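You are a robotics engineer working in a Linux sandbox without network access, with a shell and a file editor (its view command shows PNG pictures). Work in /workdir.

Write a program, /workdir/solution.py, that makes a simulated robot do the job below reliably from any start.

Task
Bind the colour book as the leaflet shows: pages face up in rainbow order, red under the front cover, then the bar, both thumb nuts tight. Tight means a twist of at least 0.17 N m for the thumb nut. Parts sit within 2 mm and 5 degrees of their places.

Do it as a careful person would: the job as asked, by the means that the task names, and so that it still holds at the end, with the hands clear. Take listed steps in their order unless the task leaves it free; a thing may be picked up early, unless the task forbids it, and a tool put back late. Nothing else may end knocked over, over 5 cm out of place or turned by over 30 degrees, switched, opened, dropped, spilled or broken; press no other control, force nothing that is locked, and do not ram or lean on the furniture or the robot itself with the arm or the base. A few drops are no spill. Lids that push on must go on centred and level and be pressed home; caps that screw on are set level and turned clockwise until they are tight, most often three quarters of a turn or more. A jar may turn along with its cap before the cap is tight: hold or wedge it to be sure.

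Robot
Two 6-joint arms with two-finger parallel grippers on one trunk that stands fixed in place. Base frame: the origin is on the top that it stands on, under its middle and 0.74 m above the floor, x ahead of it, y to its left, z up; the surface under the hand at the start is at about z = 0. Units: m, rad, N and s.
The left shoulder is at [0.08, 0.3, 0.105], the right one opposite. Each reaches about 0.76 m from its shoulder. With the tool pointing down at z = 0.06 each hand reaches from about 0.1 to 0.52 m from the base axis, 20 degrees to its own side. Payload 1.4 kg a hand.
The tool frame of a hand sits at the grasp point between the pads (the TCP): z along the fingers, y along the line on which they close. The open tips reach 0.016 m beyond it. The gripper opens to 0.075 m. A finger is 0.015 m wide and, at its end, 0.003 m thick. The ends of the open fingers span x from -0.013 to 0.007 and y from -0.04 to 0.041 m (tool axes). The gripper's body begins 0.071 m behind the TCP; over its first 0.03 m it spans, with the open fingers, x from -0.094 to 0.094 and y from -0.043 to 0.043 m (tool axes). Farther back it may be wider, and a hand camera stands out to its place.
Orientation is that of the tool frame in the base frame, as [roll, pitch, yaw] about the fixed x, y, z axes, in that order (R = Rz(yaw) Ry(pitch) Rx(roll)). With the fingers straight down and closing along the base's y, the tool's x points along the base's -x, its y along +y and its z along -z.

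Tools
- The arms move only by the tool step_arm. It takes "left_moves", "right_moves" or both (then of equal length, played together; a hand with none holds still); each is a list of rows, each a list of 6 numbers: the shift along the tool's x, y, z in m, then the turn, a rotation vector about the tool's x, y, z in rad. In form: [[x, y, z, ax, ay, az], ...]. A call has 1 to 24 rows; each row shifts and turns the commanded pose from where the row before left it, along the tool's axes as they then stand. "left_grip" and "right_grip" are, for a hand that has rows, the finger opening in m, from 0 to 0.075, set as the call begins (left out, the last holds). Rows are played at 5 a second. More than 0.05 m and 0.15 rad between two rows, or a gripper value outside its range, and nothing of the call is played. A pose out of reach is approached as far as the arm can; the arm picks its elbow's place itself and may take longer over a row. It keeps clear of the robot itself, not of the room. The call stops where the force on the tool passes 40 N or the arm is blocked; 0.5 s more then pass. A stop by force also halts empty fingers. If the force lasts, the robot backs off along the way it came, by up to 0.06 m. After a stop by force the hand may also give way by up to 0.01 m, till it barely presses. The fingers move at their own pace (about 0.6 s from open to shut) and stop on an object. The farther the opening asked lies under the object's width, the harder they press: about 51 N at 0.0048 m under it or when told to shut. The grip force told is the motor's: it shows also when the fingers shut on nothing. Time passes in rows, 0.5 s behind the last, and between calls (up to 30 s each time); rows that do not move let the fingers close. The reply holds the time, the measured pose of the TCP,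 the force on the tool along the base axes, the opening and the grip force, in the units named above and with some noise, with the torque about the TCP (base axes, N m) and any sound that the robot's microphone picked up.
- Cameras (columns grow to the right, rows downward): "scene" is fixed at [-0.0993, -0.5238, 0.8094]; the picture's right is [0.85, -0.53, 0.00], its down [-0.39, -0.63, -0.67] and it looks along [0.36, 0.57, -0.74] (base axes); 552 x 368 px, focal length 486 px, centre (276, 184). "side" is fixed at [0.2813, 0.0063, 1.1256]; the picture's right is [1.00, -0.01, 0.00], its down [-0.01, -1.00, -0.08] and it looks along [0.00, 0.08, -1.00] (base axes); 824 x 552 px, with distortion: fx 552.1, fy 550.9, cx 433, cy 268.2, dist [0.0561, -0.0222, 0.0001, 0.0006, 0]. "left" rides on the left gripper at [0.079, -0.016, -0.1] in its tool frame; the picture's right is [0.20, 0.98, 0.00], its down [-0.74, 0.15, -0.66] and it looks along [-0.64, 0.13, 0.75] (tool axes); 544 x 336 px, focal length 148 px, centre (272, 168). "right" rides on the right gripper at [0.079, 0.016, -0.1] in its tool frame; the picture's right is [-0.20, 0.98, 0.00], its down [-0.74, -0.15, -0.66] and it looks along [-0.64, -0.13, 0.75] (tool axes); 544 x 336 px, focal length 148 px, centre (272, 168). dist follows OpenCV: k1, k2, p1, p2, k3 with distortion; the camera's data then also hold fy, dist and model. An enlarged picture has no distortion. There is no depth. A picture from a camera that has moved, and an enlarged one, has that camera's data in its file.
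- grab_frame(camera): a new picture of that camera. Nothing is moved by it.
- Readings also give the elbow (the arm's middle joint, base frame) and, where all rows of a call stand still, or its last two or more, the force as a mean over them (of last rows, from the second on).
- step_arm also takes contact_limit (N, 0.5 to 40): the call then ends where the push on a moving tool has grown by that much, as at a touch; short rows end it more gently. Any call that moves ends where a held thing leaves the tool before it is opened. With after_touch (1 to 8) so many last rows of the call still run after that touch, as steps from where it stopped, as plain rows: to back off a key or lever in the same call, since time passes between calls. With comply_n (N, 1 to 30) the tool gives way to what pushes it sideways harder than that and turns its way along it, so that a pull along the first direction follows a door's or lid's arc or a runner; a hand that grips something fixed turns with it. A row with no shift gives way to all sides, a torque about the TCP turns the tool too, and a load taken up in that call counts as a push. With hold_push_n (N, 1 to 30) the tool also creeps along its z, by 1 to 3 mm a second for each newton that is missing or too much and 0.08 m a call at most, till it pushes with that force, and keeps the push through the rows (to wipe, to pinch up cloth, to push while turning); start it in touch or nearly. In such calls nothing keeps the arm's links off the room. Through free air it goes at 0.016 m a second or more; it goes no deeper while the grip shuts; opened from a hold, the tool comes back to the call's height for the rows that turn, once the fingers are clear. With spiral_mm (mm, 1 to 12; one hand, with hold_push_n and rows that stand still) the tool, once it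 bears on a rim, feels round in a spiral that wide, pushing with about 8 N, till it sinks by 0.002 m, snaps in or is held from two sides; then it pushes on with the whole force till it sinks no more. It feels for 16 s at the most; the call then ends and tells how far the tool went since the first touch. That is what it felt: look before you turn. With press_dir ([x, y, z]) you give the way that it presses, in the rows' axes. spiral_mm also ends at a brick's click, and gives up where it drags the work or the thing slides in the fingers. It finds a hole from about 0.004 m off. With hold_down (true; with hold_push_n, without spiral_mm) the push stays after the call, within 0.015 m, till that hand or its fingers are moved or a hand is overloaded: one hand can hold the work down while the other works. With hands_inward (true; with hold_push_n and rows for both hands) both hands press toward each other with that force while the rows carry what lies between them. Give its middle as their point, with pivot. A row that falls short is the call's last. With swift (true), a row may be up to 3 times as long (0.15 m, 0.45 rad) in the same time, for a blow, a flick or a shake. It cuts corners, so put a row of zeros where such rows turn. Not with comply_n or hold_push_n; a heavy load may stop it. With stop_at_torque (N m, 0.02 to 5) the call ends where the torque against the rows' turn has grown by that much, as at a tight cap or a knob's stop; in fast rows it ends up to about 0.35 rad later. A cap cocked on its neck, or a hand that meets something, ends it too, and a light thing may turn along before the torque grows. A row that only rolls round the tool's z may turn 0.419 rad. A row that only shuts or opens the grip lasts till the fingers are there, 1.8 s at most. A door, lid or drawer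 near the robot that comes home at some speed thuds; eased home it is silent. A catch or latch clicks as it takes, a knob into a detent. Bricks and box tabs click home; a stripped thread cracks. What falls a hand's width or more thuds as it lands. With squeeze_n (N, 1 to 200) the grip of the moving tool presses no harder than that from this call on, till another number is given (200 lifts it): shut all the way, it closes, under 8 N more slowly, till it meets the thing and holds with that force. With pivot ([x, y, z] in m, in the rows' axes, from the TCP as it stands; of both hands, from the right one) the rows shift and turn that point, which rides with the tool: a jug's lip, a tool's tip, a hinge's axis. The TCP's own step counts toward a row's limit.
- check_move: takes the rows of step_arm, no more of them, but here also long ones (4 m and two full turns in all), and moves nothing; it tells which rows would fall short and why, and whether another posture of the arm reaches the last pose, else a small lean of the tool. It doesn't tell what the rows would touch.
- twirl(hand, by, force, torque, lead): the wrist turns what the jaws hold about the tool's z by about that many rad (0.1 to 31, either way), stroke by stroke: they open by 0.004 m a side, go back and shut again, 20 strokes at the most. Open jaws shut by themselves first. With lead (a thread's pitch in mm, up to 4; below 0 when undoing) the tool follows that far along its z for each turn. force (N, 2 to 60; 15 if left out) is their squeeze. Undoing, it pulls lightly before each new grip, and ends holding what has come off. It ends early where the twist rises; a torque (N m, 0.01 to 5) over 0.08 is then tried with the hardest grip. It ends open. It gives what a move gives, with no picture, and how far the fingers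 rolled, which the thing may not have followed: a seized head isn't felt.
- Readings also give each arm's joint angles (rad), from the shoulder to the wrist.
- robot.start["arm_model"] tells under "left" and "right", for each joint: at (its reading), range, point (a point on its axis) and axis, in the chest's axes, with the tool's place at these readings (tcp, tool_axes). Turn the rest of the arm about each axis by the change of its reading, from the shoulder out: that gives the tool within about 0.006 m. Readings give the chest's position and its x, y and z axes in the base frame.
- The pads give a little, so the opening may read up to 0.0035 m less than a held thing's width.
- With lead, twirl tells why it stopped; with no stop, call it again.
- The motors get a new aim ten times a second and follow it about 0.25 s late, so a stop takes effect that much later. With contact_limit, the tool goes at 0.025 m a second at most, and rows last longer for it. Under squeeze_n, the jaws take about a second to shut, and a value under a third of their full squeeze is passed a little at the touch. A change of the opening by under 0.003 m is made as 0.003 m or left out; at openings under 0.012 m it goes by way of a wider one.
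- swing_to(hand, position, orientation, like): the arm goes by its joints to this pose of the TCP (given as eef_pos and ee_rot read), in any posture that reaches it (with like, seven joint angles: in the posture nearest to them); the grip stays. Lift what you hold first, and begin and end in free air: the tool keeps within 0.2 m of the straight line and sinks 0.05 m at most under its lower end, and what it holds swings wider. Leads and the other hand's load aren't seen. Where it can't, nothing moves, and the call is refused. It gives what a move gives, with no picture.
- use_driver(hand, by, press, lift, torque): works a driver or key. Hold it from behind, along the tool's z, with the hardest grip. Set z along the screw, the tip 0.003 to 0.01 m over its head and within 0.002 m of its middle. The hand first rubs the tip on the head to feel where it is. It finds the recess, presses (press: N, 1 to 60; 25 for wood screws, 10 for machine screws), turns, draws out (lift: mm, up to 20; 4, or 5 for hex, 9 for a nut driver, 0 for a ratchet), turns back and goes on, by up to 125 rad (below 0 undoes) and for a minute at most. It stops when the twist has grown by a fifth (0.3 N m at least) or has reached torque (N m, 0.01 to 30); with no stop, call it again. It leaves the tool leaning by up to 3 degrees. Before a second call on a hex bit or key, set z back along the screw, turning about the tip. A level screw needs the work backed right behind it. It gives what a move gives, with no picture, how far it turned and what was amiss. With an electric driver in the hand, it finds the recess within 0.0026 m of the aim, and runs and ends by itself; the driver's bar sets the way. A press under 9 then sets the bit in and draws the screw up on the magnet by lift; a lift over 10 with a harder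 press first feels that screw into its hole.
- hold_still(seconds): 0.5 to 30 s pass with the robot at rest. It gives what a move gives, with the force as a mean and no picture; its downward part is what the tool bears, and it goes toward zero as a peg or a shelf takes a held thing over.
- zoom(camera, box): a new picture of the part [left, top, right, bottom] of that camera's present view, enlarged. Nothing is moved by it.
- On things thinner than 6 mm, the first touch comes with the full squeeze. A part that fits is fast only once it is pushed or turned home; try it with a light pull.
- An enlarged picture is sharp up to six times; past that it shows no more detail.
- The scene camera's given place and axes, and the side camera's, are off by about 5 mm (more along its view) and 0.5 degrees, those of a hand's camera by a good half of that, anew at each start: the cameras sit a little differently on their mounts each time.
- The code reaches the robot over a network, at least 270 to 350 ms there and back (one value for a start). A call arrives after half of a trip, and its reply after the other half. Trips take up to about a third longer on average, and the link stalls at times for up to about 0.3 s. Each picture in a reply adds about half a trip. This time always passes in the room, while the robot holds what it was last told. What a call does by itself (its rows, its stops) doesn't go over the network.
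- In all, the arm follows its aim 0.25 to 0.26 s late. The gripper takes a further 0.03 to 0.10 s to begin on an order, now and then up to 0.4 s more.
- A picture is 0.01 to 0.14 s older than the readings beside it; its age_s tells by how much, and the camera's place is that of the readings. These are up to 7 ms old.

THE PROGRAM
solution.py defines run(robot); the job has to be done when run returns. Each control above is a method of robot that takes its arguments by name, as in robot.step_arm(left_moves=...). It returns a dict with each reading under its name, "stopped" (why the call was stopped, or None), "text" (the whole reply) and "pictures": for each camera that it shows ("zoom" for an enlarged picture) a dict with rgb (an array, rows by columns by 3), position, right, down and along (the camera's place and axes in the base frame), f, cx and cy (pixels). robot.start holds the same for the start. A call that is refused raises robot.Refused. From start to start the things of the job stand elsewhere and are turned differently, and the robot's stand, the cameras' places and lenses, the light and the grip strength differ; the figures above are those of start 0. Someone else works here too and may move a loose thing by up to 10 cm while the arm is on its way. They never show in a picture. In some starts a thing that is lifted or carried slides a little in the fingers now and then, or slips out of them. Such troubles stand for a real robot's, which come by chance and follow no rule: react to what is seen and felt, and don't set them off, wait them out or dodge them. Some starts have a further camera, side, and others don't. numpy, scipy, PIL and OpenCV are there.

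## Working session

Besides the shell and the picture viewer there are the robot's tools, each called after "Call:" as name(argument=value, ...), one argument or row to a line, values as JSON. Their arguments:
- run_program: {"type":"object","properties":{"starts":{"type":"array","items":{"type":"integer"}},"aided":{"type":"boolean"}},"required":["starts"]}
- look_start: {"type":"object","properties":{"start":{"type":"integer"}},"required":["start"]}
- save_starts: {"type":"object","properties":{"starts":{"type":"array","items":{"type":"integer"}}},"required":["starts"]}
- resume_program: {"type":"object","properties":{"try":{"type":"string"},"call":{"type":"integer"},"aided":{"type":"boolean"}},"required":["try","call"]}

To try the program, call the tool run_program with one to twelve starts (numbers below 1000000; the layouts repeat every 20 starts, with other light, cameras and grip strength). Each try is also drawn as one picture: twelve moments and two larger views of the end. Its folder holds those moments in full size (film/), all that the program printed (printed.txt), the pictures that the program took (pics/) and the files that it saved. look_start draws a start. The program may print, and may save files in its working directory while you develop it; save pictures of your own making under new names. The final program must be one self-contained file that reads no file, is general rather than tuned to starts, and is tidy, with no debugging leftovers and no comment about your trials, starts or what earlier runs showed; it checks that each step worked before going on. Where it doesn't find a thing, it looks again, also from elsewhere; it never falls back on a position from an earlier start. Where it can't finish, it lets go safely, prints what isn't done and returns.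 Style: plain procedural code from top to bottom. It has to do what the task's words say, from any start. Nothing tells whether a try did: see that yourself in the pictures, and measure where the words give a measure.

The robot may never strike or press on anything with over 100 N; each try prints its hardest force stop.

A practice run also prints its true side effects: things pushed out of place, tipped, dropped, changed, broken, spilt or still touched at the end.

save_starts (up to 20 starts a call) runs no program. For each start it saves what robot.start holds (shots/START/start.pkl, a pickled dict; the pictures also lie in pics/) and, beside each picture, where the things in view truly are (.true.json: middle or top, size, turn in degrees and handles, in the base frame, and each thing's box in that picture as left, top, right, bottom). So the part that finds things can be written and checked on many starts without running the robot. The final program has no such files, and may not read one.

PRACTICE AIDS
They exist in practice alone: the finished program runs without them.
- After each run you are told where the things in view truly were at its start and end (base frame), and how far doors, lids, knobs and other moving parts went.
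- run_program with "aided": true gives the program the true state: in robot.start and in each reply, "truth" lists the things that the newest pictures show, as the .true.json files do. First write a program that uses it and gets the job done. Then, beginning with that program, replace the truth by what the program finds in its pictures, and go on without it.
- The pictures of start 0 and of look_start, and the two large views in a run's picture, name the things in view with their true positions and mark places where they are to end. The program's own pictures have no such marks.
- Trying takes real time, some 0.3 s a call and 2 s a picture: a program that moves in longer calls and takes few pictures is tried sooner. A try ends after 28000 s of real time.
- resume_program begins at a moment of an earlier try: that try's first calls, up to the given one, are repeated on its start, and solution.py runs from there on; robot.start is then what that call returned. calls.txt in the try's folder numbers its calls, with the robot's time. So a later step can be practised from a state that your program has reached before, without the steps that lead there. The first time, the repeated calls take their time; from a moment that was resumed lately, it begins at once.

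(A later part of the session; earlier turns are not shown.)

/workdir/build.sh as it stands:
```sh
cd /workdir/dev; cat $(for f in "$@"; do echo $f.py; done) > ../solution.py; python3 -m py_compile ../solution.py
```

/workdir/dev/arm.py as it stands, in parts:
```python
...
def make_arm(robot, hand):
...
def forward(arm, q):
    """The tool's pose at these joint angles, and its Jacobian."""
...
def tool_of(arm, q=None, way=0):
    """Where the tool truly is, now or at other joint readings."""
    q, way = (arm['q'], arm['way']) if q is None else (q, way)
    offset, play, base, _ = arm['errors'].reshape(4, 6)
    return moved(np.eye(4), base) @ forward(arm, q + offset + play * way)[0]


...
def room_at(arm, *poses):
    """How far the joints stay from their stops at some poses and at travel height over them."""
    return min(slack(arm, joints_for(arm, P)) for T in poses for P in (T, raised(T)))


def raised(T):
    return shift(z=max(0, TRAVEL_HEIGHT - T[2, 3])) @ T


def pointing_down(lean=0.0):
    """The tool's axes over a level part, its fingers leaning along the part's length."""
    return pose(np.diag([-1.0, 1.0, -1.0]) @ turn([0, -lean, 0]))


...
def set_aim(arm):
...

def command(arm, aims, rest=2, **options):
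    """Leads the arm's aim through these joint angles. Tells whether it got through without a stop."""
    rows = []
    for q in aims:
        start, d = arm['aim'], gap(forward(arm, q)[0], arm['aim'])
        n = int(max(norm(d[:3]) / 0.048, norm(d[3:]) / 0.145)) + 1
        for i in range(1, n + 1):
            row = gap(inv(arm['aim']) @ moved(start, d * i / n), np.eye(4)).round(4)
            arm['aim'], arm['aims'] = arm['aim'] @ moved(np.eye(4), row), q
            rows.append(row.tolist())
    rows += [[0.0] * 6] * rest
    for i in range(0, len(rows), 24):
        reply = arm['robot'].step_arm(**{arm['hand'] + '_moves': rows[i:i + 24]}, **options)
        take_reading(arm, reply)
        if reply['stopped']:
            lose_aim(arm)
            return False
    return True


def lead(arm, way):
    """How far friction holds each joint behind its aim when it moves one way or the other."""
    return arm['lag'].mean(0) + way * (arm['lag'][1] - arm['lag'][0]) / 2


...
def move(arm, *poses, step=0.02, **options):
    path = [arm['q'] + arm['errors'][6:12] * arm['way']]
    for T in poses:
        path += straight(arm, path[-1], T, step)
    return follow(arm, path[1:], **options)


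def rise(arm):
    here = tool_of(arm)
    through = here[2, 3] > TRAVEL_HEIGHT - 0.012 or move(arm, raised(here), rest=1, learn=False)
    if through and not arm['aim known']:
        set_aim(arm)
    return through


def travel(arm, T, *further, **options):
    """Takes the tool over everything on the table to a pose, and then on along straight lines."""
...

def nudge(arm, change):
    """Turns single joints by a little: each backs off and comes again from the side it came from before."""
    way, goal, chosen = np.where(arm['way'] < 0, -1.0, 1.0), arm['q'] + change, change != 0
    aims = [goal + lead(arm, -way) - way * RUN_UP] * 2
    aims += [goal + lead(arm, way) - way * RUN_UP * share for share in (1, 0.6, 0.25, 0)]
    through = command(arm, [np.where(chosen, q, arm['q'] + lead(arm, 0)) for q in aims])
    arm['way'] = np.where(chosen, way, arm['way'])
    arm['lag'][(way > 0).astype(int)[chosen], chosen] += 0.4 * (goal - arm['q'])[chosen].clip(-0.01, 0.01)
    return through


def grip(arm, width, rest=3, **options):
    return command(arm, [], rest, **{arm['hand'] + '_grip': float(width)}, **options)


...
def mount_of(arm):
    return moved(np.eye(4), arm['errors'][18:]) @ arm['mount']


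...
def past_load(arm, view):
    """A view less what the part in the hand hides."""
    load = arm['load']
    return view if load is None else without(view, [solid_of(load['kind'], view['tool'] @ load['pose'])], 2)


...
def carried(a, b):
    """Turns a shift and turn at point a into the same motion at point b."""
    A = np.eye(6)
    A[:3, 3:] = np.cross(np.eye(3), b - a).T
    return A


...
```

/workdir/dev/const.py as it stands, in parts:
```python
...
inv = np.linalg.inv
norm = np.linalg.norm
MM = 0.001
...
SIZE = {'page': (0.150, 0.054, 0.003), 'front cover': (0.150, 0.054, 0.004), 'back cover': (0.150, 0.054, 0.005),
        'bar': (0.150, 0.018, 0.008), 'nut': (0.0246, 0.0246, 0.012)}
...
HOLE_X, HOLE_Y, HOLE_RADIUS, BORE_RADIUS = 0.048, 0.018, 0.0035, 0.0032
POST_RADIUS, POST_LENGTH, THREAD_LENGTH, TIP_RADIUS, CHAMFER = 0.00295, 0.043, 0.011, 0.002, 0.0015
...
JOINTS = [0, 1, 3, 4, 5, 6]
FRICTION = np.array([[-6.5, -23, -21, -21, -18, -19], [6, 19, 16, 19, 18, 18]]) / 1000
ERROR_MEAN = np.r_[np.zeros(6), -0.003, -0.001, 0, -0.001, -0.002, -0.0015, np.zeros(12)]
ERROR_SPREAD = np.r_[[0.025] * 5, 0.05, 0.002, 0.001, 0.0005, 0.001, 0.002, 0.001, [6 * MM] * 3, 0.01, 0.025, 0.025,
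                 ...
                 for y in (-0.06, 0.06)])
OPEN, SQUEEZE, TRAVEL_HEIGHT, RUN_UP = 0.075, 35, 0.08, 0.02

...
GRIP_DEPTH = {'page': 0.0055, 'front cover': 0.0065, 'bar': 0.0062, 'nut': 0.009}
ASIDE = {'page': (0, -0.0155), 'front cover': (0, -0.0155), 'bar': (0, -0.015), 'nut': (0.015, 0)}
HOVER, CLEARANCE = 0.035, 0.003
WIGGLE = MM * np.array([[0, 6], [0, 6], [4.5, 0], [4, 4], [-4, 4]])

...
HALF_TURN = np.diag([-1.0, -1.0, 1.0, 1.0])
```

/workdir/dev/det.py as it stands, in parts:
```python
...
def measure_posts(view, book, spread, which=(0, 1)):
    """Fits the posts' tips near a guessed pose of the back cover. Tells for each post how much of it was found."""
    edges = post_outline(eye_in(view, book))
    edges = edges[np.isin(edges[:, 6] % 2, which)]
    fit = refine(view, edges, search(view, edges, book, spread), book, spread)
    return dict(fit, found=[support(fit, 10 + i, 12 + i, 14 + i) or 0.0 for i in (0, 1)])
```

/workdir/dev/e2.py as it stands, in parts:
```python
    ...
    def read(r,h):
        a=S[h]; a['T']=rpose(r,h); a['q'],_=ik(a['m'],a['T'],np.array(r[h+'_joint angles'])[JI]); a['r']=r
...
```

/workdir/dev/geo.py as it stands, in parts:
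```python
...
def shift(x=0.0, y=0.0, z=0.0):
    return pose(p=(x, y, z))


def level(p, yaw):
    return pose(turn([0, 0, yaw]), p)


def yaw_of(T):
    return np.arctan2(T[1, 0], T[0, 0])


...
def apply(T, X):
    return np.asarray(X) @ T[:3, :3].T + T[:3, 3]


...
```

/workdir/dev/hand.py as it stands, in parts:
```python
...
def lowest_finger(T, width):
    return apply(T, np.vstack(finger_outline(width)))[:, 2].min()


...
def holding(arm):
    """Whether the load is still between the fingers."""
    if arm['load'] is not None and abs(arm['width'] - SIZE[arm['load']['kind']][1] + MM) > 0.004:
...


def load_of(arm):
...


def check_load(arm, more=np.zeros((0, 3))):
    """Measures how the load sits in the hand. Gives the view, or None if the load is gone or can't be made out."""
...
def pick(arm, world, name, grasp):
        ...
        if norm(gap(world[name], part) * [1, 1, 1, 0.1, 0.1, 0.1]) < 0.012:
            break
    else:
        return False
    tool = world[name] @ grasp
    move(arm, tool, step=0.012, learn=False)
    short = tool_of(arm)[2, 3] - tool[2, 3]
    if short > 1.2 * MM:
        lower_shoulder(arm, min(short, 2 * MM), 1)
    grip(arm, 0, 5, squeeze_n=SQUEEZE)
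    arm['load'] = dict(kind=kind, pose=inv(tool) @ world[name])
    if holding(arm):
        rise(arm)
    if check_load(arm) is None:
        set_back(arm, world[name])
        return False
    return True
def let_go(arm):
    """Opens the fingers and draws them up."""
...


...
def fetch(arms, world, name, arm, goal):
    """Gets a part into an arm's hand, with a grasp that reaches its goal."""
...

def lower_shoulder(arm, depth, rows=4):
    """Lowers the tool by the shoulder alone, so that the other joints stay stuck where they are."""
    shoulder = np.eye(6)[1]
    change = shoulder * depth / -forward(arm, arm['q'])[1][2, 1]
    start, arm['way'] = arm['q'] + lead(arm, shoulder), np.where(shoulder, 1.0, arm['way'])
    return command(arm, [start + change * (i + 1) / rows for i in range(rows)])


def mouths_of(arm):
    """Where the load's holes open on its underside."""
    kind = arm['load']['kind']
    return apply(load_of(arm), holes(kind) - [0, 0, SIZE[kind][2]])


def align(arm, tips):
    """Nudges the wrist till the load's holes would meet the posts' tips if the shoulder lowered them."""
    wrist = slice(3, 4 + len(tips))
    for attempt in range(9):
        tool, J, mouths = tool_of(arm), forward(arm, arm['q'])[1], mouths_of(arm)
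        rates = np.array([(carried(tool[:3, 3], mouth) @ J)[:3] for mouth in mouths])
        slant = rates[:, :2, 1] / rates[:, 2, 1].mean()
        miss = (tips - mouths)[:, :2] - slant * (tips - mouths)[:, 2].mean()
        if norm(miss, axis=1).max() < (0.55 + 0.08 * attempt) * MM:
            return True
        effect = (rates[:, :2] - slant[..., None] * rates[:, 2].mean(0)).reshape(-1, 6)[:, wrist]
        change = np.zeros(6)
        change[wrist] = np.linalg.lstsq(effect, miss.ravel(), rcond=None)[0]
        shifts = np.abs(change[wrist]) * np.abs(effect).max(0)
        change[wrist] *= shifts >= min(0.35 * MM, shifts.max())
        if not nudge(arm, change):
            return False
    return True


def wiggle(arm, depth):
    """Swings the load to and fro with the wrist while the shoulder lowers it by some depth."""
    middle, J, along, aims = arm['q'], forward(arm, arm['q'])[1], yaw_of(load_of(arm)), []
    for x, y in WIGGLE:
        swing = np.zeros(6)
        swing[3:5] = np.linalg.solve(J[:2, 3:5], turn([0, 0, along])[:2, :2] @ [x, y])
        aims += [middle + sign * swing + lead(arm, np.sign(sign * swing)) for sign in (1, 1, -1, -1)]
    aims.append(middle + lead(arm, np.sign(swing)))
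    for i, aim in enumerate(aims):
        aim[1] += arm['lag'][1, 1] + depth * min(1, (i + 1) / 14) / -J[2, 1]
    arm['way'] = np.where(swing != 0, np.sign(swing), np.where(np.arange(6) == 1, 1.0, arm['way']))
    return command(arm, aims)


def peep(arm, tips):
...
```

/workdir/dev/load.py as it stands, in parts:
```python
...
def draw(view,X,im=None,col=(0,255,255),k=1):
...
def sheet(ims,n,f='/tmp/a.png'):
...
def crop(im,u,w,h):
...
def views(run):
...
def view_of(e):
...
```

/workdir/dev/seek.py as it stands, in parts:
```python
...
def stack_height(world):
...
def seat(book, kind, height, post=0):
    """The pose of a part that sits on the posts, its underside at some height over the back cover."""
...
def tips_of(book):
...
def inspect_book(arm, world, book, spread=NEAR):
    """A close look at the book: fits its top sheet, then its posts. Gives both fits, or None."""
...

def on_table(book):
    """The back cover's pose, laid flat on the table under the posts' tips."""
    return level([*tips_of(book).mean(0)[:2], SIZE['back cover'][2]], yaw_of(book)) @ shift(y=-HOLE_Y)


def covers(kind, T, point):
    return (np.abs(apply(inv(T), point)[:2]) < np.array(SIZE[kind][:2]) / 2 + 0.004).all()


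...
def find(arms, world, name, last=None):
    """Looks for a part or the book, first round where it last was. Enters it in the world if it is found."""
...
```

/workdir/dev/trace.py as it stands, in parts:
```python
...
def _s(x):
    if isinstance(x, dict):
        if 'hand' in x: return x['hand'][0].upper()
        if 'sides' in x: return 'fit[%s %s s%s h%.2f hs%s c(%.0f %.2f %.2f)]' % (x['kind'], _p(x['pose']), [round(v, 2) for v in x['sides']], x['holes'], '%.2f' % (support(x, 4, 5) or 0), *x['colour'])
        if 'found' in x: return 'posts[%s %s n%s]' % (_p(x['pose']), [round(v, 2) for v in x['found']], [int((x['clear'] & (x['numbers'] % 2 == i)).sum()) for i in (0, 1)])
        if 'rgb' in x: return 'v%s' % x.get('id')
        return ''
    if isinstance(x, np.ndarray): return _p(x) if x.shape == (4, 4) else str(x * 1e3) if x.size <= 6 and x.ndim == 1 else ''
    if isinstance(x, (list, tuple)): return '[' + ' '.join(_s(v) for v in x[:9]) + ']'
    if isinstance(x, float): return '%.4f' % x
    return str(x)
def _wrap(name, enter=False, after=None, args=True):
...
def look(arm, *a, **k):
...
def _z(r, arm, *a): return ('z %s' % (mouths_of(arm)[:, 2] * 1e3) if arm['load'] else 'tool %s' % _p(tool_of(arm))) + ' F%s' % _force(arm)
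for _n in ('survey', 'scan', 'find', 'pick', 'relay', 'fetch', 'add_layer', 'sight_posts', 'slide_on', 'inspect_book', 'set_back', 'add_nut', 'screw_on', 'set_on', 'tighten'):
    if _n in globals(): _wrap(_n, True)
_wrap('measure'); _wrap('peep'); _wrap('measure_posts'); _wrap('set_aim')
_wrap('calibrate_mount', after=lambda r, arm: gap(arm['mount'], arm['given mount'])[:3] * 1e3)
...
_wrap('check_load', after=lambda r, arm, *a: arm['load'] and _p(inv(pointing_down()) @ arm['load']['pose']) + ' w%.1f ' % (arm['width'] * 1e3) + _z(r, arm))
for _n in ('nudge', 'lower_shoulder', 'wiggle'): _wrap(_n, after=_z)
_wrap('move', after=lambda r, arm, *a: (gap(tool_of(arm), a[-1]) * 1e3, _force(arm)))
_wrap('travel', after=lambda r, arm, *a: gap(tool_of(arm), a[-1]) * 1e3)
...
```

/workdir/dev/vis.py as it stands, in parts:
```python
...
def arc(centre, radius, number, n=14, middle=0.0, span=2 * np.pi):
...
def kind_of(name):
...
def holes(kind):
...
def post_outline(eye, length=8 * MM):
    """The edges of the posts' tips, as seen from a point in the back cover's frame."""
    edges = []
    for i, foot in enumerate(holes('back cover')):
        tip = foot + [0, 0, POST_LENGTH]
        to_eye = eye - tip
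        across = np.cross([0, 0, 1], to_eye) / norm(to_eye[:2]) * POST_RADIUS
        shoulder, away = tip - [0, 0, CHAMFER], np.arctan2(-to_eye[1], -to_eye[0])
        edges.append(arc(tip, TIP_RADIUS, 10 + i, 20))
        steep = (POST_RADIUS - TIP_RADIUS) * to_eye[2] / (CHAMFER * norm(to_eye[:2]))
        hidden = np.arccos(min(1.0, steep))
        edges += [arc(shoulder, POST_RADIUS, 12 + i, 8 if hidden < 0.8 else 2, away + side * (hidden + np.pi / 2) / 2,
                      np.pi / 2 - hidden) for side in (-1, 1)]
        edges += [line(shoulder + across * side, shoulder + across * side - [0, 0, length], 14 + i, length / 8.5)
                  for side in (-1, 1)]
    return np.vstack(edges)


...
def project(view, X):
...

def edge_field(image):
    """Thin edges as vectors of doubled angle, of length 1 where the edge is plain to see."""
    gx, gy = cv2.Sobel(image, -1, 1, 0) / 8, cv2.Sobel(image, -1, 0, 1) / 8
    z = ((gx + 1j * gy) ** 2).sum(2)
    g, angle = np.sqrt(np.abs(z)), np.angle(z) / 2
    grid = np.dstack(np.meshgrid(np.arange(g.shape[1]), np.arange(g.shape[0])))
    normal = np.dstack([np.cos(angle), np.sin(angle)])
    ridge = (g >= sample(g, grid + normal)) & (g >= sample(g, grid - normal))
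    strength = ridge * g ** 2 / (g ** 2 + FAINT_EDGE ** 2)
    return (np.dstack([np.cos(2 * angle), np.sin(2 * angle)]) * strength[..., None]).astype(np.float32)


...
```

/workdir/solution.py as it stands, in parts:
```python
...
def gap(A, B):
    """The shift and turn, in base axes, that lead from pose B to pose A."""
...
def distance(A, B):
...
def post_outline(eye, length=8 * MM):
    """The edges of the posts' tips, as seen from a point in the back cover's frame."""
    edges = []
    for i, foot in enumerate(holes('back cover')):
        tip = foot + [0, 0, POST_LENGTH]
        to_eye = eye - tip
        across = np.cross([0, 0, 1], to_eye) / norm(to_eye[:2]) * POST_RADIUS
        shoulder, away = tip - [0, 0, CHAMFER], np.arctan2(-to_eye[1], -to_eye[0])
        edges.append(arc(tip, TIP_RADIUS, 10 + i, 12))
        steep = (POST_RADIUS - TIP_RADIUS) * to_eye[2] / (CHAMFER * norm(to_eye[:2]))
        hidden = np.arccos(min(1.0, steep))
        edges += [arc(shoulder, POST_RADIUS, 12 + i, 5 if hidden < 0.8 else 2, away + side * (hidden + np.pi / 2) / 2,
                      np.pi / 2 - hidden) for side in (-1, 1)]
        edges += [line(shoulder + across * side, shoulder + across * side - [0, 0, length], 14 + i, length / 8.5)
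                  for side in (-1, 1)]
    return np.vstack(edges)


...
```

```bash
cd /workdir && python3 - <<'E'
s=open('dev/vis.py').read()
s=s.replace("edges.append(arc(tip, TIP_RADIUS, 10 + i, 12))","edges.append(arc(tip, TIP_RADIUS, 10 + i, 20))")
s=s.replace("12 + i, 5 if hidden < 0.8 else 2,","12 + i, 8 if hidden < 0.8 else 2,")
open('dev/vis.py','w').write(s)
E
cat > /tmp/v.py <<'E'
exec(open('/workdir/dev/load.py').read())
import re,sys
def through(view, kind, T, k):
    clear = view['clear']
    for z in (0, -SIZE[kind][2]):
        rim = project(view, apply(T, arc(holes(kind)[k] + [0, 0, z], HOLE_RADIUS - 0.3 * MM, 0, 24)[:, :3]))
        clear = clear * cv2.fillPoly(np.zeros_like(clear), [rim.round().astype(np.int32)], 1)
    return dict(view, clear=clear, fields={})
ims=[]
for run in ('014_start0','014_start3','014_start8','014_start11'):
    V=views(run); L=open(f'/workdir/runs/{run}/trace.txt').read().split('\n')
    P=[l for l in L if ' peep ' in l]; out=[]
    for n,l in enumerate(P):
        i=int(l.split()[0]); tip=np.array([float(x) for x in re.findall(r'\[([-\d. ]+)\]',l)[0].split()])/1e3
        e=V[i]; v=view_of(e); T=v['tool']@e['load']['pose']
        H=apply(T,holes('page')); k=np.argmin(norm(H-v['camera'][:3,3],axis=1))
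        book=level(tip,yaw_of(T))@shift(*-holes('page')[k][:2],-POST_LENGTH)
        mouth=apply(T,holes('page')[k]-[0,0,.003])
        inside=mouth[2]<tip[2]-.002
        f=measure_posts(v if inside else through(v,'page',T,k),book,np.array([1.5*MM,1.5*MM,0,0,0,0]),[k])
        seen=apply(f['pose'],holes('page')[k]+[0,0,POST_LENGTH])
        out.append('%s e%s m%s %.2f/%d'%('\n' if n%2==0 else 'IN ' if inside else 'OUT',((seen-tip)[:2]*1e3).round(1),((mouth-seen)*1e3).round(1),f['found'][k],f['clear'].sum()))
        im=v['rgb'].astype(np.uint8).copy()
        draw(v,arc(seen,TIP_RADIUS,0,26)[:,:3],im,(0,0,255))
        if n<10: ims.append(cv2.resize(crop(im,project(v,H[k]),42,42),None,fx=1.5,fy=1.5,interpolation=cv2.INTER_NEAREST))
    print(run,' '.join(out[:18]))
sheet(ims,10)
E
python3 /tmp/v.py
```

```text
014_start0 
 e[-0.8 -0.9] m[1.  0.7 4.3] 0.98/19 OUT e[-0.8 -1.8] m[0.8 0.9 0.5] 0.99/27 
 e[-0.8 -1.3] m[1.  0.3 4.4] 0.98/18 OUT e[-0.7 -1.7] m[ 0.7  0.5 -0.2] 0.99/29 
 e[-0.6  0.1] m[ 0.4 -0.4  2.9] 0.98/22 IN  e[-0.7 -1.3] m[-0.6  0.6 -5. ] 0.93/52 
 e[-0.6  0.1] m[ 0.5 -0.8  3.6] 0.98/20 IN  e[-0.8 -0.6] m[-0.3  0.2 -5.1] 0.87/52 
 e[-1.  -0.6] m[ 2.  -0.5  4.9] 0.98/10 OUT e[-1.1 -1. ] m[ 1.9 -0.4  1. ] 0.99/18 
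 e[-1.2 -1. ] m[0.7 0.8 2.9] 0.99/24 OUT e[-1.4 -1.6] m[ 0.6  0.8 -0.6] 0.99/31 
 e[-0.9 -0.5] m[ 1.  -0.3  3.4] 0.98/20 IN  e[-1.  -0.8] m[-0.1  0.7 -5.8] 0.85/52 
 e[-0.8 -0.6] m[ 0.9 -0.4  3.3] 0.98/19 OUT e[-1.  -0.9] m[ 1.  -0.4  0.7] 0.99/23 
 e[-0.4 -0.2] m[0.3 0.2 4.9] 0.98/20 OUT e[-0.5 -0.9] m[-0.   0.5 -0.3] 0.99/35
014_start3 
 e[-1.1 -0.2] m[ 1.3 -0.7  5.2] 0.98/10 OUT e[-1.7 -0.9] m[ 1.2 -0.5  0.8] 0.99/20 
 e[-1.9 -1.1] m[1.6 0.4 5.6] 0.98/11 OUT e[-1.5 -0.7] m[1.7 0.4 0.9] 0.98/20 
 e[-1.2 -0.8] m[ 1.7 -0.   4.8] 0.99/11 OUT e[-2.2 -1.1] m[ 1.7  0.1 -0.2] 0.99/21 
 e[0.4 0.8] m[-0.2 -1.9  5.2] 0.98/11 OUT e[0.8 0.2] m[-0.2 -1.7  0.7] 0.99/20 
 e[-1.  -0.5] m[ 1.7 -0.3  5.3] 0.99/9 OUT e[-1.8 -1. ] m[ 1.7 -0.2  1.2] 0.99/18 
 e[-1.8 -0.7] m[ 2.4 -0.1  5.5] 0.00/3 OUT e[-1.9 -1.1] m[2.3 0.3 1. ] 0.99/17 
 e[-0.3  0. ] m[ 1.  -0.3  5.3] 0.99/13 OUT e[-0.5 -0.3] m[ 1.  -0.2  0. ] 0.99/24 
 e[-0.1  0.7] m[-0.  -0.9  4.6] 0.99/18 IN  e[-0.6  0. ] m[-0.8  0.3 -4.9] 0.95/52 
 e[-1.5 -0.1] m[ 1.7 -0.5  4.5] 0.99/12 OUT e[-1.8 -1. ] m[ 1.4 -0.1  0.5] 0.99/22
014_start8 
 e[-0.2 -0.5] m[ 1.2 -0.4  4.2] 0.97/15 OUT e[-0.7 -0.4] m[ 1.  -0.2  0.4] 0.97/23 
 e[0.1 0. ] m[ 1.4 -0.9  5.6] 0.12/7 OUT e[-0.9 -0.6] m[ 2.5 -0.3  1.7] 0.97/14 
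 e[-1.5 -0.8] m[0.9 0.9 4. ] 0.97/21 OUT e[-0.9 -0.9] m[0.7 1.  1.4] 0.90/25 
 e[-0.9 -0.7] m[1.1 0.1 4. ] 0.98/17 OUT e[-1.  -1.1] m[1.  0.2 0.8] 0.94/24 
 e[-0.6  0.3] m[ 1.1 -1.6  3.9] 0.97/12 OUT e[-0.3 -0.1] m[ 1.  -1.5  0.9] 0.98/19 
 e[-0.6  0.4] m[ 1.  -0.2  3.9] 0.97/19 IN  e[-0.7 -0. ] m[-0.6  1.1 -6.5] 0.76/52 
 e[-0.8 -0.1] m[ 1.9 -0.6  6.3] 0.98/9 OUT e[-0.9 -0.4] m[ 1.7 -0.3  1.9] 0.98/18 
 e[-1.7 -1. ] m[2.5 0.6 4.9] 0.98/12 OUT e[-1.4 -0.7] m[2.3 0.7 1.7] 0.98/17 
 e[-1.3 -1.6] m[1.9 0.4 4.9] 0.98/15 OUT e[-1.5 -0.8] m[1.7 0.7 1.5] 0.98/21
014_start11 
 e[-0.3  0.2] m[ 0.7 -0.9  2.2] 0.99/19 IN  e[-0.5 -0.8] m[-0.8  0.3 -6.4] 0.86/52 
 e[-0.8  0. ] m[ 1.3 -0.4  3.4] 0.99/17 IN  e[-0.6  0.1] m[-0.5  0.6 -3.5] 0.92/52 
 e[0.1 1. ] m[ 0.8 -0.7  3. ] 0.99/19 IN  e[0.2 0.3] m[-0.8  0.4 -4.3] 0.90/52 
 e[-0.9  0. ] m[ 1.2 -0.8  3.6] 0.99/20 IN  e[-0.8 -0.4] m[-0.4  0.3 -4.3] 0.98/52 
 e[-0.1  0. ] m[0.5 0.  3.7] 0.99/24 IN  e[0.1 0.3] m[-1.   0.9 -4.1] 0.88/52 
 e[0.  0.3] m[ 0.7 -0.4  2.5] 0.99/25 IN  e[-0.3 -0.7] m[-0.8  0.8 -5.1] 0.96/52 
 e[1.  0.8] m[-0.1 -1.3  3.3] 0.99/25 IN  e[0.6 0.7] m[-1.   0.1 -3.3] 0.88/52 
 e[-0.3  0.2] m[ 0.8 -0.8  3. ] 0.99/23 IN  e[-0.7 -0.1] m[-0.7  0.3 -4.1] 0.82/52 
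 e[ 0.4 -0.4] m[ 0.2 -0.2  4.1] 0.99/27 IN  e[-0.5  0.3] m[-1.   0.6 -5.3] 0.90/52
```

```bash
cd /workdir && cat > dev/e8.py <<'E'


np.set_printoptions(precision=1, suppress=True, linewidth=220)
def run(robot):
    arm = make_arm(robot, 'left')
    set_aim(arm)
    travel(arm, level([0.33, 0.10, 0.10], -1.57) @ pointing_down(0))
    q0 = arm['q'].copy(); m = np.array([1, 0, 0, 1, 1, 1])
    f = open('log.txt', 'w')
    for sign in (1, -1, 1):
        q1 = arm['q'].copy(); log = []
        for i in range(16):
            command(arm, [q1 + lead(arm, m * sign) + m * sign * (i - 4) * 0.0015], 1)
            log.append((arm['q'] - q1) * 1e3 * sign)
        print(sign, '\n', np.array(log).T, file=f, flush=True)
E
sh build.sh const geo vis det arm e8
```

```text
(no output)
```

Call:
run_program(
  starts=[3],
)

```text
start 3: the program ran to its end; ended at 65 s after 50 calls; force stops 0; side effects: none; picture: runs/015_start3/film.png
truly, at the start (base frame, m): back cover middle [0.337, 0.001, 0.024], turned -90.0 degrees; pink page middle [0.354, 0.223, 0.016], turned 1.0 degrees; purple page middle [0.39, -0.411, 0.016], turned 0.0 degrees; blue page middle [0.39, -0.159, 0.016], turned 0.0 degrees; green page middle [0.349, 0.391, 0.016], turned 1.0 degrees; yellow page middle [0.356, 0.139, 0.016], turned 1.0 degrees; orange page middle [0.39, -0.327, 0.016], turned 0.0 degrees; red page middle [0.351, 0.307, 0.016], turned 1.0 degrees; front cover middle [0.39, -0.243, 0.016], turned 0.0 degrees; binding bar middle [0.229, 0.212, 0.01], turned -89.0 degrees; thumb nut middle [0.265, -0.175, 0.012], turned 180.0 degrees; thumb nut middle [0.265, -0.245, 0.012], turned 180.0 degrees; right page board middle [0.35, -0.285, 0.007], turned -90.0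 degrees; left page board middle [0.313, 0.264, 0.007], turned -89.0 degrees; blue t-shirt middle [0.611, 0.389, 0.036], its own corners (two of the hem, then the upper outer ends) [[0.532, 0.385, 0.005], [0.604, 0.393, 0.005], [0.66, 0.291, 0.005], [0.556, 0.466, 0.005]], the middle of its top edge [0.695, 0.367, 0.009], 21% lying open; washing basket middle [0.608, 0.38, 0.03], turned -90.0 degrees
truly, at the end (base frame, m): back cover middle [0.337, 0.001, 0.024], turned -90.0 degrees; pink page middle [0.354, 0.223, 0.016], turned 1.0 degrees; purple page middle [0.39, -0.411, 0.016], turned 0.0 degrees; blue page middle [0.39, -0.159, 0.016], turned 0.0 degrees; green page middle [0.349, 0.391, 0.016], turned 1.0 degrees; yellow page middle [0.356, 0.139, 0.016], turned 1.0 degrees; orange page middle [0.39, -0.327, 0.016], turned 0.0 degrees; red page middle [0.351, 0.307, 0.016], turned 1.0 degrees; front cover middle [0.39, -0.243, 0.016], turned 0.0 degrees; binding bar middle [0.229, 0.212, 0.01], turned -89.0 degrees; thumb nut middle [0.265, -0.175, 0.012], turned 180.0 degrees; thumb nut middle [0.265, -0.245, 0.012], turned 180.0 degrees; right page board middle [0.35, -0.285, 0.007], turned -90.0 degrees; left page board middle [0.313, 0.264, 0.007], turned -89.0 degrees; colour book leaflet middle [0.592, -0.047, 0.133], turned -91.0 degrees; washing basket middle [0.608, 0.38, 0.03], turned -90.0 degrees
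```

```bash
cd /workdir && cat runs/015_start3/log.txt
```

```text
1 
 [[-3.7 -0.9  0.   0.   0.  -0.3  0.1  0.1  0.4  6.8  6.7  6.7  6.7 13.5 13.1 13.1]
 [ 1.5  1.3 -0.1 -0.   1.   0.6  0.4  0.4  0.3  1.3  1.7  1.7  1.7  1.6  2.7  2.7]
 [ 0.4  0.4  1.8  1.8  0.8  1.7  1.6  1.6  1.3 -0.  -0.6 -0.6 -0.6 -0.6 -2.1 -2.1]
 [ 4.6  4.8  3.3  3.3  6.1  6.3  5.9  5.9  6.3 10.5 11.4 11.4 11.4 15.4 17.5 17.5]
 [-1.9  0.9  2.2  2.2  2.4  1.7  2.3  2.3  2.3 10.9 10.2 10.2 10.2 18.9 17.3 17.3]
 [ 0.3  1.2  3.1  3.1  5.1  4.8  9.1  9.1  9.5 15.9 17.8 17.8 17.8 20.7 23.3 23.3]]
-1 
 [[ 3.5  3.5  4.2  4.8  4.8  6.3  6.5  6.5  6.8  6.6  7.2  7.2 12.3 12.1 13.3 13.3]
 [ 1.4  1.4  0.9  1.1  1.1  1.7  2.5  2.5  0.5  1.8  2.   2.   1.9  1.6  0.9  0.9]
 [-2.3 -2.3 -1.6 -2.3 -2.3 -2.8 -3.9 -3.9 -1.1 -2.9 -3.3 -3.3 -3.4 -3.  -2.5 -2.5]
 [ 6.7  6.7  6.5  7.   7.   8.2  8.5  8.5 10.5 13.8 13.9 13.9 19.5 19.4 19.5 19.5]
 [ 2.8  2.8  2.9  2.9  2.9  4.3  4.3  4.3  9.9 10.1 10.1 10.1 17.5 17.5 17.5 17.5]
 [ 3.6  3.6  1.3  1.9  1.9  2.4  2.6  2.6 12.  11.8 12.4 12.4 20.6 20.4 23.5 23.5]]
1 
 [[ 0.2  0.2 -0.2  2.   2.4  4.7  4.7  5.1  5.4  6.3  6.3  6.9  6.9  6.9 16.  16.2]
 [-0.1 -0.1 -0.9 -1.7 -1.8  2.   2.   2.   0.2 -1.4 -1.4 -0.9 -0.9 -0.9 -0.2 -1.6]
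 [-0.1 -0.1  1.4  1.3  0.9 -3.4 -3.4 -3.4 -1.4  0.9  0.9  0.   0.  -0.3 -1.1  0.8]
 [ 4.2  4.2  4.4  5.3  5.7  8.4  8.4  8.4  8.1  6.4  6.4 18.2 18.2 18.6 22.  20. ]
 [ 3.2  3.2  2.4  2.4  2.4  3.2  3.2  3.2  3.2 10.9 10.9  9.8  9.8  9.8 19.  20.4]
 [ 2.2  2.2  1.8  2.1  2.5  3.7  3.7  4.1  4.5 17.4 17.4 16.1 16.1 16.1 20.3 20.5]]
```

```bash
cd /workdir && cat > dev/e8.py <<'E'


np.set_printoptions(precision=1, suppress=True, linewidth=250)
def run(robot):
    arm = make_arm(robot, 'left')
    set_aim(arm)
    travel(arm, level([0.33, 0.10, 0.10], -1.57) @ pointing_down(0))
    f = open('log.txt', 'w')
    E = np.eye(6)
    for name, m, kick in (('j6', E[5], 0), ('j1', E[0], 0), ('j4', E[3], 0), ('j5', E[4], 0), ('all kick', E[0] + E[3] + E[4] + E[5], 0.012), ('all kick back', -(E[0] + E[3] + E[4] + E[5]), 0.012), ('j4 kick', E[3], 0.012), ('j5 kick', E[4], 0.012)):
        q1 = arm['q'].copy(); log = []
        for i in range(18):
            aim = q1 + lead(arm, m) + m * (i - 3) * 0.0012
            command(arm, [aim + kick * E[2], aim - kick * E[2], aim] if kick else [aim], 1)
            log.append((arm['q'] - q1) * 1e3)
        print(name, '\n', np.array(log).T[np.flatnonzero(m + E[2] * kick)], file=f, flush=True)
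E
sh build.sh const geo vis det arm e8
```

```text
(no output)
```

Call:
run_program(
  starts=[3],
)

```text
start 3: the program ran to its end; ended at 213 s after 146 calls; force stops 0; side effects: none; picture: runs/016_start3/film.png
truly, at the start (base frame, m): back cover middle [0.337, 0.001, 0.024], turned -90.0 degrees; pink page middle [0.354, 0.223, 0.016], turned 1.0 degrees; purple page middle [0.39, -0.411, 0.016], turned 0.0 degrees; blue page middle [0.39, -0.159, 0.016], turned 0.0 degrees; green page middle [0.349, 0.391, 0.016], turned 1.0 degrees; yellow page middle [0.356, 0.139, 0.016], turned 1.0 degrees; orange page middle [0.39, -0.327, 0.016], turned 0.0 degrees; red page middle [0.351, 0.307, 0.016], turned 1.0 degrees; front cover middle [0.39, -0.243, 0.016], turned 0.0 degrees; binding bar middle [0.229, 0.212, 0.01], turned -89.0 degrees; thumb nut middle [0.265, -0.175, 0.012], turned 180.0 degrees; thumb nut middle [0.265, -0.245, 0.012], turned 180.0 degrees; right page board middle [0.35, -0.285, 0.007], turned -90.0 degrees; left page board middle [0.313, 0.264, 0.007], turned -89.0 degrees; blue t-shirt middle [0.611, 0.389, 0.036], its own corners (two of the hem, then the upper outer ends) [[0.532, 0.385, 0.005], [0.604, 0.393, 0.005], [0.66, 0.291, 0.005], [0.556, 0.466, 0.005]], the middle of its top edge [0.695, 0.367, 0.009], 21% lying open; washing basket middle [0.608, 0.38, 0.03], turned -90.0 degrees
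truly, at the end (base frame, m): back cover middle [0.337, 0.001, 0.024], turned -90.0 degrees; pink page middle [0.354, 0.223, 0.016], turned 1.0 degrees; purple page middle [0.39, -0.411, 0.016], turned 0.0 degrees; blue page middle [0.39, -0.159, 0.016], turned 0.0 degrees; green page middle [0.349, 0.391, 0.016], turned 1.0 degrees; yellow page middle [0.356, 0.139, 0.016], turned 1.0 degrees; orange page middle [0.39, -0.327, 0.016], turned 0.0 degrees; red page middle [0.351, 0.307, 0.016], turned 1.0 degrees; front cover middle [0.39, -0.243, 0.016], turned 0.0 degrees; binding bar middle [0.229, 0.212, 0.01], turned -89.0 degrees; thumb nut middle [0.265, -0.175, 0.012], turned 180.0 degrees; thumb nut middle [0.265, -0.245, 0.012], turned 180.0 degrees; right page board middle [0.35, -0.285, 0.007], turned -90.0 degrees; left page board middle [0.313, 0.264, 0.007], turned -89.0 degrees; colour book leaflet middle [0.592, -0.047, 0.133], turned -91.0 degrees; washing basket middle [0.608, 0.38, 0.03], turned -90.0 degrees
```

```bash
cd /workdir && cat runs/016_start3/log.txt
```

```text
j6 
 [[ 2.4  4.   4.   4.  10.3 10.3 10.3 10.9 10.1 10.1 17.  15.8 15.8 16.8 16.8 22.3 22.3 22.3]]
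j1 
 [[ 0.6  0.6  0.6  0.6  1.3  1.7  1.7  2.1  2.5  2.5  5.7  5.7  9.3  9.3  9.3  9.3 12.8 14.4]]
j4 
 [[ 4.5  4.5  4.5  4.3  4.3  4.3  4.6  4.6 12.2 12.2 12.2 12.2 12.2  9.9  9.9 16.7 16.7 17.1]]
j5 
 [[ 2.   0.7  0.7  4.9  4.9  4.2  4.2  4.2  4.2  7.7  7.7  7.7  9.1  9.1  9.1 14.1 14.1 17. ]]
all kick 
 [[ 2.7  1.8  2.8  2.7  3.   2.7  3.3  2.9  5.3  6.9  8.8  7.9 11.5 12.4 13.7 13.6 13.8 15.3]
 [-0.1 -1.2 -3.  -1.1 -1.4 -0.   0.3 -0.5  0.1  0.7  0.8  1.1  0.8 -2.1 -1.3 -0.2 -0.9 -2.4]
 [ 3.   4.7  6.5  4.6  8.   9.8 10.7 11.  11.9 11.3 14.9 13.7 14.1 21.1 20.  19.3 25.  26.3]
 [ 1.2  3.5  4.9  6.3  7.1  7.7  9.9  9.8 11.2 13.2 14.6 13.2 16.  16.7 18.1 20.1 19.3 21.5]
 [ 8.8  7.8  8.9  8.7  8.2 12.  12.5 14.1 14.6 19.2 20.2 19.3 19.8 24.  23.2 25.1 25.5 25.1]]
all kick back 
 [[ -3.8  -5.7  -5.9  -6.1  -6.1  -6.7  -6.9  -6.9  -6.8  -7.2  -7.6  -6.4  -9.2 -10.1 -10.7 -11.7 -14.5 -15.2]
 [  2.4   1.3   3.6   2.4   2.4   1.5   1.5   1.1   3.1   0.7   1.    2.7   2.5   1.4   0.9   2.6   1.8   1.1]
 [ -6.8  -5.8  -6.8  -5.8  -5.8  -6.7  -7.   -7.2 -10.5 -10.8 -12.  -16.1 -16.  -15.8 -15.7 -21.4 -20.9 -20.8]
 [ -4.1  -4.8  -3.8  -4.7  -4.7  -6.2  -6.1  -6.1  -5.9  -9.5 -10.9 -10.2 -14.5 -14.4 -14.4 -13.7 -19.5 -19.3]
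 [ -2.   -1.9  -8.2  -6.3  -6.3  -7.   -7.2  -7.2 -11.2 -12.6 -15.  -14.  -14.7 -19.7 -18.3 -19.4 -18.2 -24.9]]
j4 kick 
 [[ 2.1  2.1  2.2  2.3  2.2  2.3  2.3  3.3  0.6  0.7  1.9  1.9  0.6  1.   2.5  3.2  1.8  1.9]
 [ 3.4  3.4  5.1  4.8  5.1  5.6  5.9  7.2  9.7 13.  13.2 13.2 16.6 16.5 19.6 19.3 21.9 23.6]]
j5 kick 
 [[-0.4 -0.2 -0.5 -0.1 -0.1 -1.9 -3.3 -1.4 -2.9 -2.2  0.2 -0.2  0.7 -0.8  1.  -0.3  0.1 -1.7]
 [-0.1  2.   2.   4.8  4.9  6.3  7.   9.8 11.2 12.  14.  14.  14.7 16.3 17.6 19.8 19.8 21.1]]
```

```bash
cd /workdir && python3 - <<'E'
s=open('dev/hand.py').read()
a=s.index('def lower_shoulder('); b=s.index('def run(robot)')
s=s[:a]+'''def mouths_of(arm):
    """Where the load's holes open on its underside."""
    kind = arm['load']['kind']
    return apply(load_of(arm), holes(kind) - [0, 0, SIZE[kind][2]])


def tool_over(arm, book, height, post=0):
    """The tool's pose that holds the load on the posts' axes, its underside at some height over the back cover."""
    return seat(book, arm['load']['kind'], height, post) @ inv(arm['load']['pose'])


def book_under(arm, book):
    """The pose of the book as the load on its posts tells it."""
    return level([*mouths_of(arm).mean(0)[:2], book[2, 3]], yaw_of(load_of(arm))) @ shift(y=-HOLE_Y)


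def sight_posts(arm, world):
    """Holds the load beside the posts and measures both. Gives the book's pose, or None."""
    load = arm['load']
    for _ in range(3):
        held, book = load['pose'].copy(), world['book']
        over, side = tool_over(arm, book, POST_LENGTH + 0.004), -ASIDE * book[:3, 1]
        travel(arm, shift(*2 * side) @ shift(z=0.008) @ over, shift(*side) @ over)
        view = check_load(arm, tips_of(book))
        if view is None:
            return None
        if norm(gap(load['pose'], held) * [1, 1, 1, 0.05, 0.05, 0.05]) > 0.002:
            continue
        fit = measure_posts(past_load(arm, view), book, np.array([2.5 * MM, 2.5 * MM, 0.8 * MM, 0.003, 0.003, 0.005]))
        if max(fit['found']) < 0.5:
            return None
        world['book'] = on_table(fit['pose'])
        if distance(world['book'], book) < 0.003:
            return upright(fit['pose'])
    return None


def tip_through_hole(arm, book):
    """The book's pose, corrected by where the nearer post's tip shows through its hole."""
    near = norm(tips_of(book) - (tool_of(arm) @ mount_of(arm))[:3, 3], axis=1).argmin()
    view = through_hole(look(arm, mouths_of(arm)[[near]]), arm['load']['kind'], load_of(arm), near)
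    fit = measure_posts(view, book, np.array([1.5 * MM, 1.5 * MM, 0, 0, 0, 0]), [near])
    return fit['pose'] if fit['found'][near] > 0.7 else book


def tips_in_holes(arm, book):
    """The book's pose by the tips that stand in the load's holes; None unless both do."""
    view = check_load(arm)
    if view is None:
        return None
    fit = measure_posts(view, book_under(arm, book), np.array([0.8 * MM, 0.8 * MM, 0.4 * MM, 0.002, 0.002, 0.01]))
    return upright(fit['pose']) if min(fit['found']) > 0.4 else None


def align(arm, book, sight, depth, posts=(0, 1)):
    """Creeps till the load's holes would just meet the posts, some depth under their tips, if the shoulder lowered
    them. Gives the book's pose as last seen, or None."""
    wrist, aim, way = slice(3, 4 + len(posts)), arm['q'], np.full(6, np.nan)
    for attempt in range(14):
        book = sight(arm, book)
        if book is None:
            return None
        tool, J, mouths = tool_of(arm), forward(arm, arm['q'])[1], mouths_of(arm)
        rates = np.array([(carried(tool[:3, 3], mouth) @ J)[:3] for mouth in mouths])
        slant = rates[:, :2, 1] / rates[:, 2:, 1]
        offset = tips_of(book)[list(posts)] - [0, 0, depth] - mouths
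        miss, spare = offset[:, :2] - slant * offset[:, 2:], -offset[:, 2].max() - CLEARANCE
        if norm(miss, axis=1).max() < (0.3 + 0.025 * attempt) * MM and spare < 2 * MM:
            break
        effect = (rates[:, :2] - slant[..., None] * rates[:, 2:]).reshape(-1, 6)[:, wrist]
        change = np.zeros(6)
        change[wrist] = np.linalg.lstsq(effect, miss.ravel(), rcond=None)[0]
        shifts = np.abs(change[wrist]) * np.abs(effect).max(0)
        change[wrist] *= (shifts >= min(0.2 * MM, shifts.max())) * (spare > 0.4 * MM - CLEARANCE)
        change[1] = spare / -J[2, 1] * (not -MM < spare < 1.3 * MM)
        aim = np.where(np.sign(change) == way, aim, edge_of_friction(arm, np.sign(change)))
        way = np.sign(change)
        aim = aim + way * np.maximum(np.abs(change), LEAST_CREEP)
        arm['way'] = np.where(way == 0, arm['way'], way)
        if not command(arm, [aim]):
            return None
    return book


def pass_rim(arm, book, sight, depth, tries):
    """Gets the load's holes past a rim of the posts. Gives the book's pose, or None."""
    for _ in range(tries):
        book = align(arm, book, sight, depth)
        if book is None:
            return None
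        rim = tips_of(book)[0, 2] - depth
        if not lower_shoulder(arm, mouths_of(arm)[:, 2].max() - rim + 0.004) or check_load(arm) is None:
            return None
        if mouths_of(arm)[:, 2].max() < rim - 0.0018:
            return book
    return None


def slide_on(arm, world, book):
    """Lowers the load over the tips, the steps under the threads and the shanks, till it is just over the stack."""
    move(arm, tool_over(arm, book, POST_LENGTH + CLEARANCE + 0.5 * MM), step=0.006)
    book = pass_rim(arm, book, tip_through_hole, 0, 2)
    if book is None:
        return False
    book = book_under(arm, book)
    move(arm, tool_over(arm, book, POST_LENGTH - THREAD_LENGTH + CLEARANCE), step=0.004, learn=False)
    book = pass_rim(arm, book, tips_in_holes, THREAD_LENGTH, 6)
    if book is None:
        return False
    book, floor = book_under(arm, book), stack_height(world)
    overhang = book[2, 3] + floor - lowest_finger(tool_over(arm, book, floor), arm['width'])
    end = floor + max(0, overhang + 0.3 * MM)
    move(arm, tool_over(arm, book, end), step=0.005, learn=False)
    return check_load(arm) is not None and mouths_of(arm)[:, 2].max() < book[2, 3] + end + 0.004


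def add_layer(arms, world, name):
    """Threads a part on the posts and checks that it lies flat on the stack."""
    arm, kind = arms[0], kind_of(name)
    for _ in range(12):
        if 'book' not in world and not find(arms if arm['load'] is None else [arm], world, 'book', world['last seen'].get('book')):
            return False
        goal = seat(world['book'], kind, stack_height(world))
        if not holding(arm):
            if not fetch(arms, world, name, arm, goal):
                return False
        load = arm['load']
        load['pose'] = max((load['pose'], load['pose'] @ HALF_TURN)[:1 + (kind == 'bar')],
                           key=lambda held: room_at(arm, goal @ inv(held)))
        book = sight_posts(arm, world)
        if book is not None and slide_on(arm, world, book):
            book = book_under(arm, world['book'])
            let_go(arm)
            world['stack'].append(name)
            del world[name]
            fits = inspect_book(arm, world, book)
            if fits:
                world['book'] = on_table(fits[1]['pose'])
            return fits is not None
        if holding(arm):
            rise(arm)
            if book is None:
                world['last seen']['book'] = world.pop('book')
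        if not holding(arm):
            world['last seen'][name] = tool_of(arm)
            del world[name]
            let_go(arm)
    return False


'''+s[b:]
s=s.replace("lower_shoulder(arm, min(short, 2 * MM), 1)","lower_shoulder(arm, min(short, 2 * MM))")
open('dev/hand.py','w').write(s)

s=open('dev/arm.py').read()
a=s.index('def nudge('); b=s.index('def grip(')
s=s[:a]+'''def edge_of_friction(arm, way):
    """An aim at which the joints are just short of moving some way, and those with no way are at rest."""
    return arm['q'] + lead(arm, way) - way * FRICTION_MARGIN


def lower_shoulder(arm, depth):
    """Lowers the tool by the shoulder alone, so that the other joints stay stuck where they are."""
    shoulder = np.eye(6)[1]
    change = shoulder * depth / -forward(arm, arm['q'])[1][2, 1]
    start, arm['way'] = arm['q'] + lead(arm, shoulder), np.where(shoulder, 1.0, arm['way'])
    return command(arm, [start + change * share for share in (0, 0.35, 0.7, 1)])


'''+s[b:]
s=s.replace('''def command(arm, aims, rest=2, **options):
    """Leads the arm's aim through these joint angles. Tells whether it got through without a stop."""
    rows = []
    for q in aims:''','''def command(arm, aims, rest=1, **options):
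    """Leads the arm's aim through these joint angles. Tells whether it got through without a stop.

    The robot ignores very small changes of its aim. So the last aim is left and taken up again, within the elbow's
    friction, where that moves nothing.
    """
    rows = []
    if aims and rest:
        aims = aims + [aims[-1] - np.eye(6)[2] * np.copysign(0.01, arm['way'][2]), aims[-1]]
    for q in aims:''')
s=s.replace("move(arm, raised(here), rest=1, learn=False)","move(arm, raised(here), learn=False)")
open('dev/arm.py','w').write(s)

s=open('dev/const.py').read()
s=s.replace("OPEN, SQUEEZE, TRAVEL_HEIGHT, RUN_UP = 0.075, 35, 0.08, 0.02","OPEN, SQUEEZE, TRAVEL_HEIGHT = 0.075, 35, 0.08")
s=s.replace("ERROR_MEAN =","FRICTION_MARGIN, LEAST_CREEP = np.array([2, 2, 2, 4, 4, 4]) / 1000, 0.0018\nERROR_MEAN =")
s=s.replace("ASIDE = {'page': (0, -0.0155), 'front cover': (0, -0.0155), 'bar': (0, -0.015), 'nut': (0.015, 0)}\n","")
s=s.replace("HOVER, CLEARANCE = 0.035, 0.003\nWIGGLE = MM * np.array([[0, 6], [0, 6], [4.5, 0], [4, 4], [-4, 4]])","HOVER, ASIDE, CLEARANCE = 0.035, 0.0155, 0.0022")
s=s.replace("FRICTION = np.array([[-6.5, -23, -21, -21, -18, -19], [6, 19, 16, 19, 18, 18]]) / 1000","FRICTION = np.array([[-5, -21, -19, -18, -16, -16], [5, 17, 14, 16, 16, 15]]) / 1000")
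open('dev/const.py','w').write(s)

s=open('dev/vis.py').read()
s=s.replace('''def edge_field(image):''','''def through_hole(view, kind, T, hole):
    """The same view, less all that doesn't show through one hole of a part."""
    clear = view['clear']
    for z in (0, -SIZE[kind][2]):
        rim = project(view, apply(T, arc(holes(kind)[hole] + [0, 0, z], HOLE_RADIUS - 0.3 * MM, 0, 24)[:, :3]))
        clear = clear * cv2.fillPoly(np.zeros_like(clear), [rim.round().astype(np.int32)], 1)
    return dict(view, clear=clear, fields={})


def edge_field(image):''')
open('dev/vis.py','w').write(s)

s=open('dev/seek.py').read()
a=s.index('def on_table('); b=s.index('def covers(')
s=s[:a]+'''def upright(book):
    """The back cover's pose, made level without moving the posts' tips."""
    return level(tips_of(book).mean(0), yaw_of(book)) @ shift(0, -HOLE_Y, -POST_LENGTH)


def on_table(book):
    """The back cover's pose, laid flat on the table under the posts' tips."""
    return level([*upright(book)[:2, 3], SIZE['back cover'][2]], yaw_of(book))


'''+s[b:]
open('dev/seek.py','w').write(s)

s=open('dev/trace.py').read()
s=s.replace("('nudge', 'lower_shoulder', 'wiggle')","('lower_shoulder',)")
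s=s.replace("_wrap('peep'); ","")
s=s.replace("_wrap('move', after","""def _m(r, arm, *a): return '' if r is None else 'M %s' % ((mouths_of(arm) - tips_of(r)[:len(mouths_of(arm))]).ravel() * 1e3)
for _n in ('tip_through_hole', 'tips_in_holes'): _wrap(_n, after=_m, args=False)
_wrap('move', after""")
s=s.replace("'sight_posts', 'slide_on',","'sight_posts', 'slide_on', 'pass_rim',")
s=s.replace("    if isinstance(x, float): return","    if callable(x): return ''\n    if isinstance(x, float): return")
open('dev/trace.py','w').write(s)
E
sh build.sh const geo vis det arm seek hand trace; python3 -m pyflakes solution.py 2>&1 | head
```

```text
python3.13: No module named pyflakes
```

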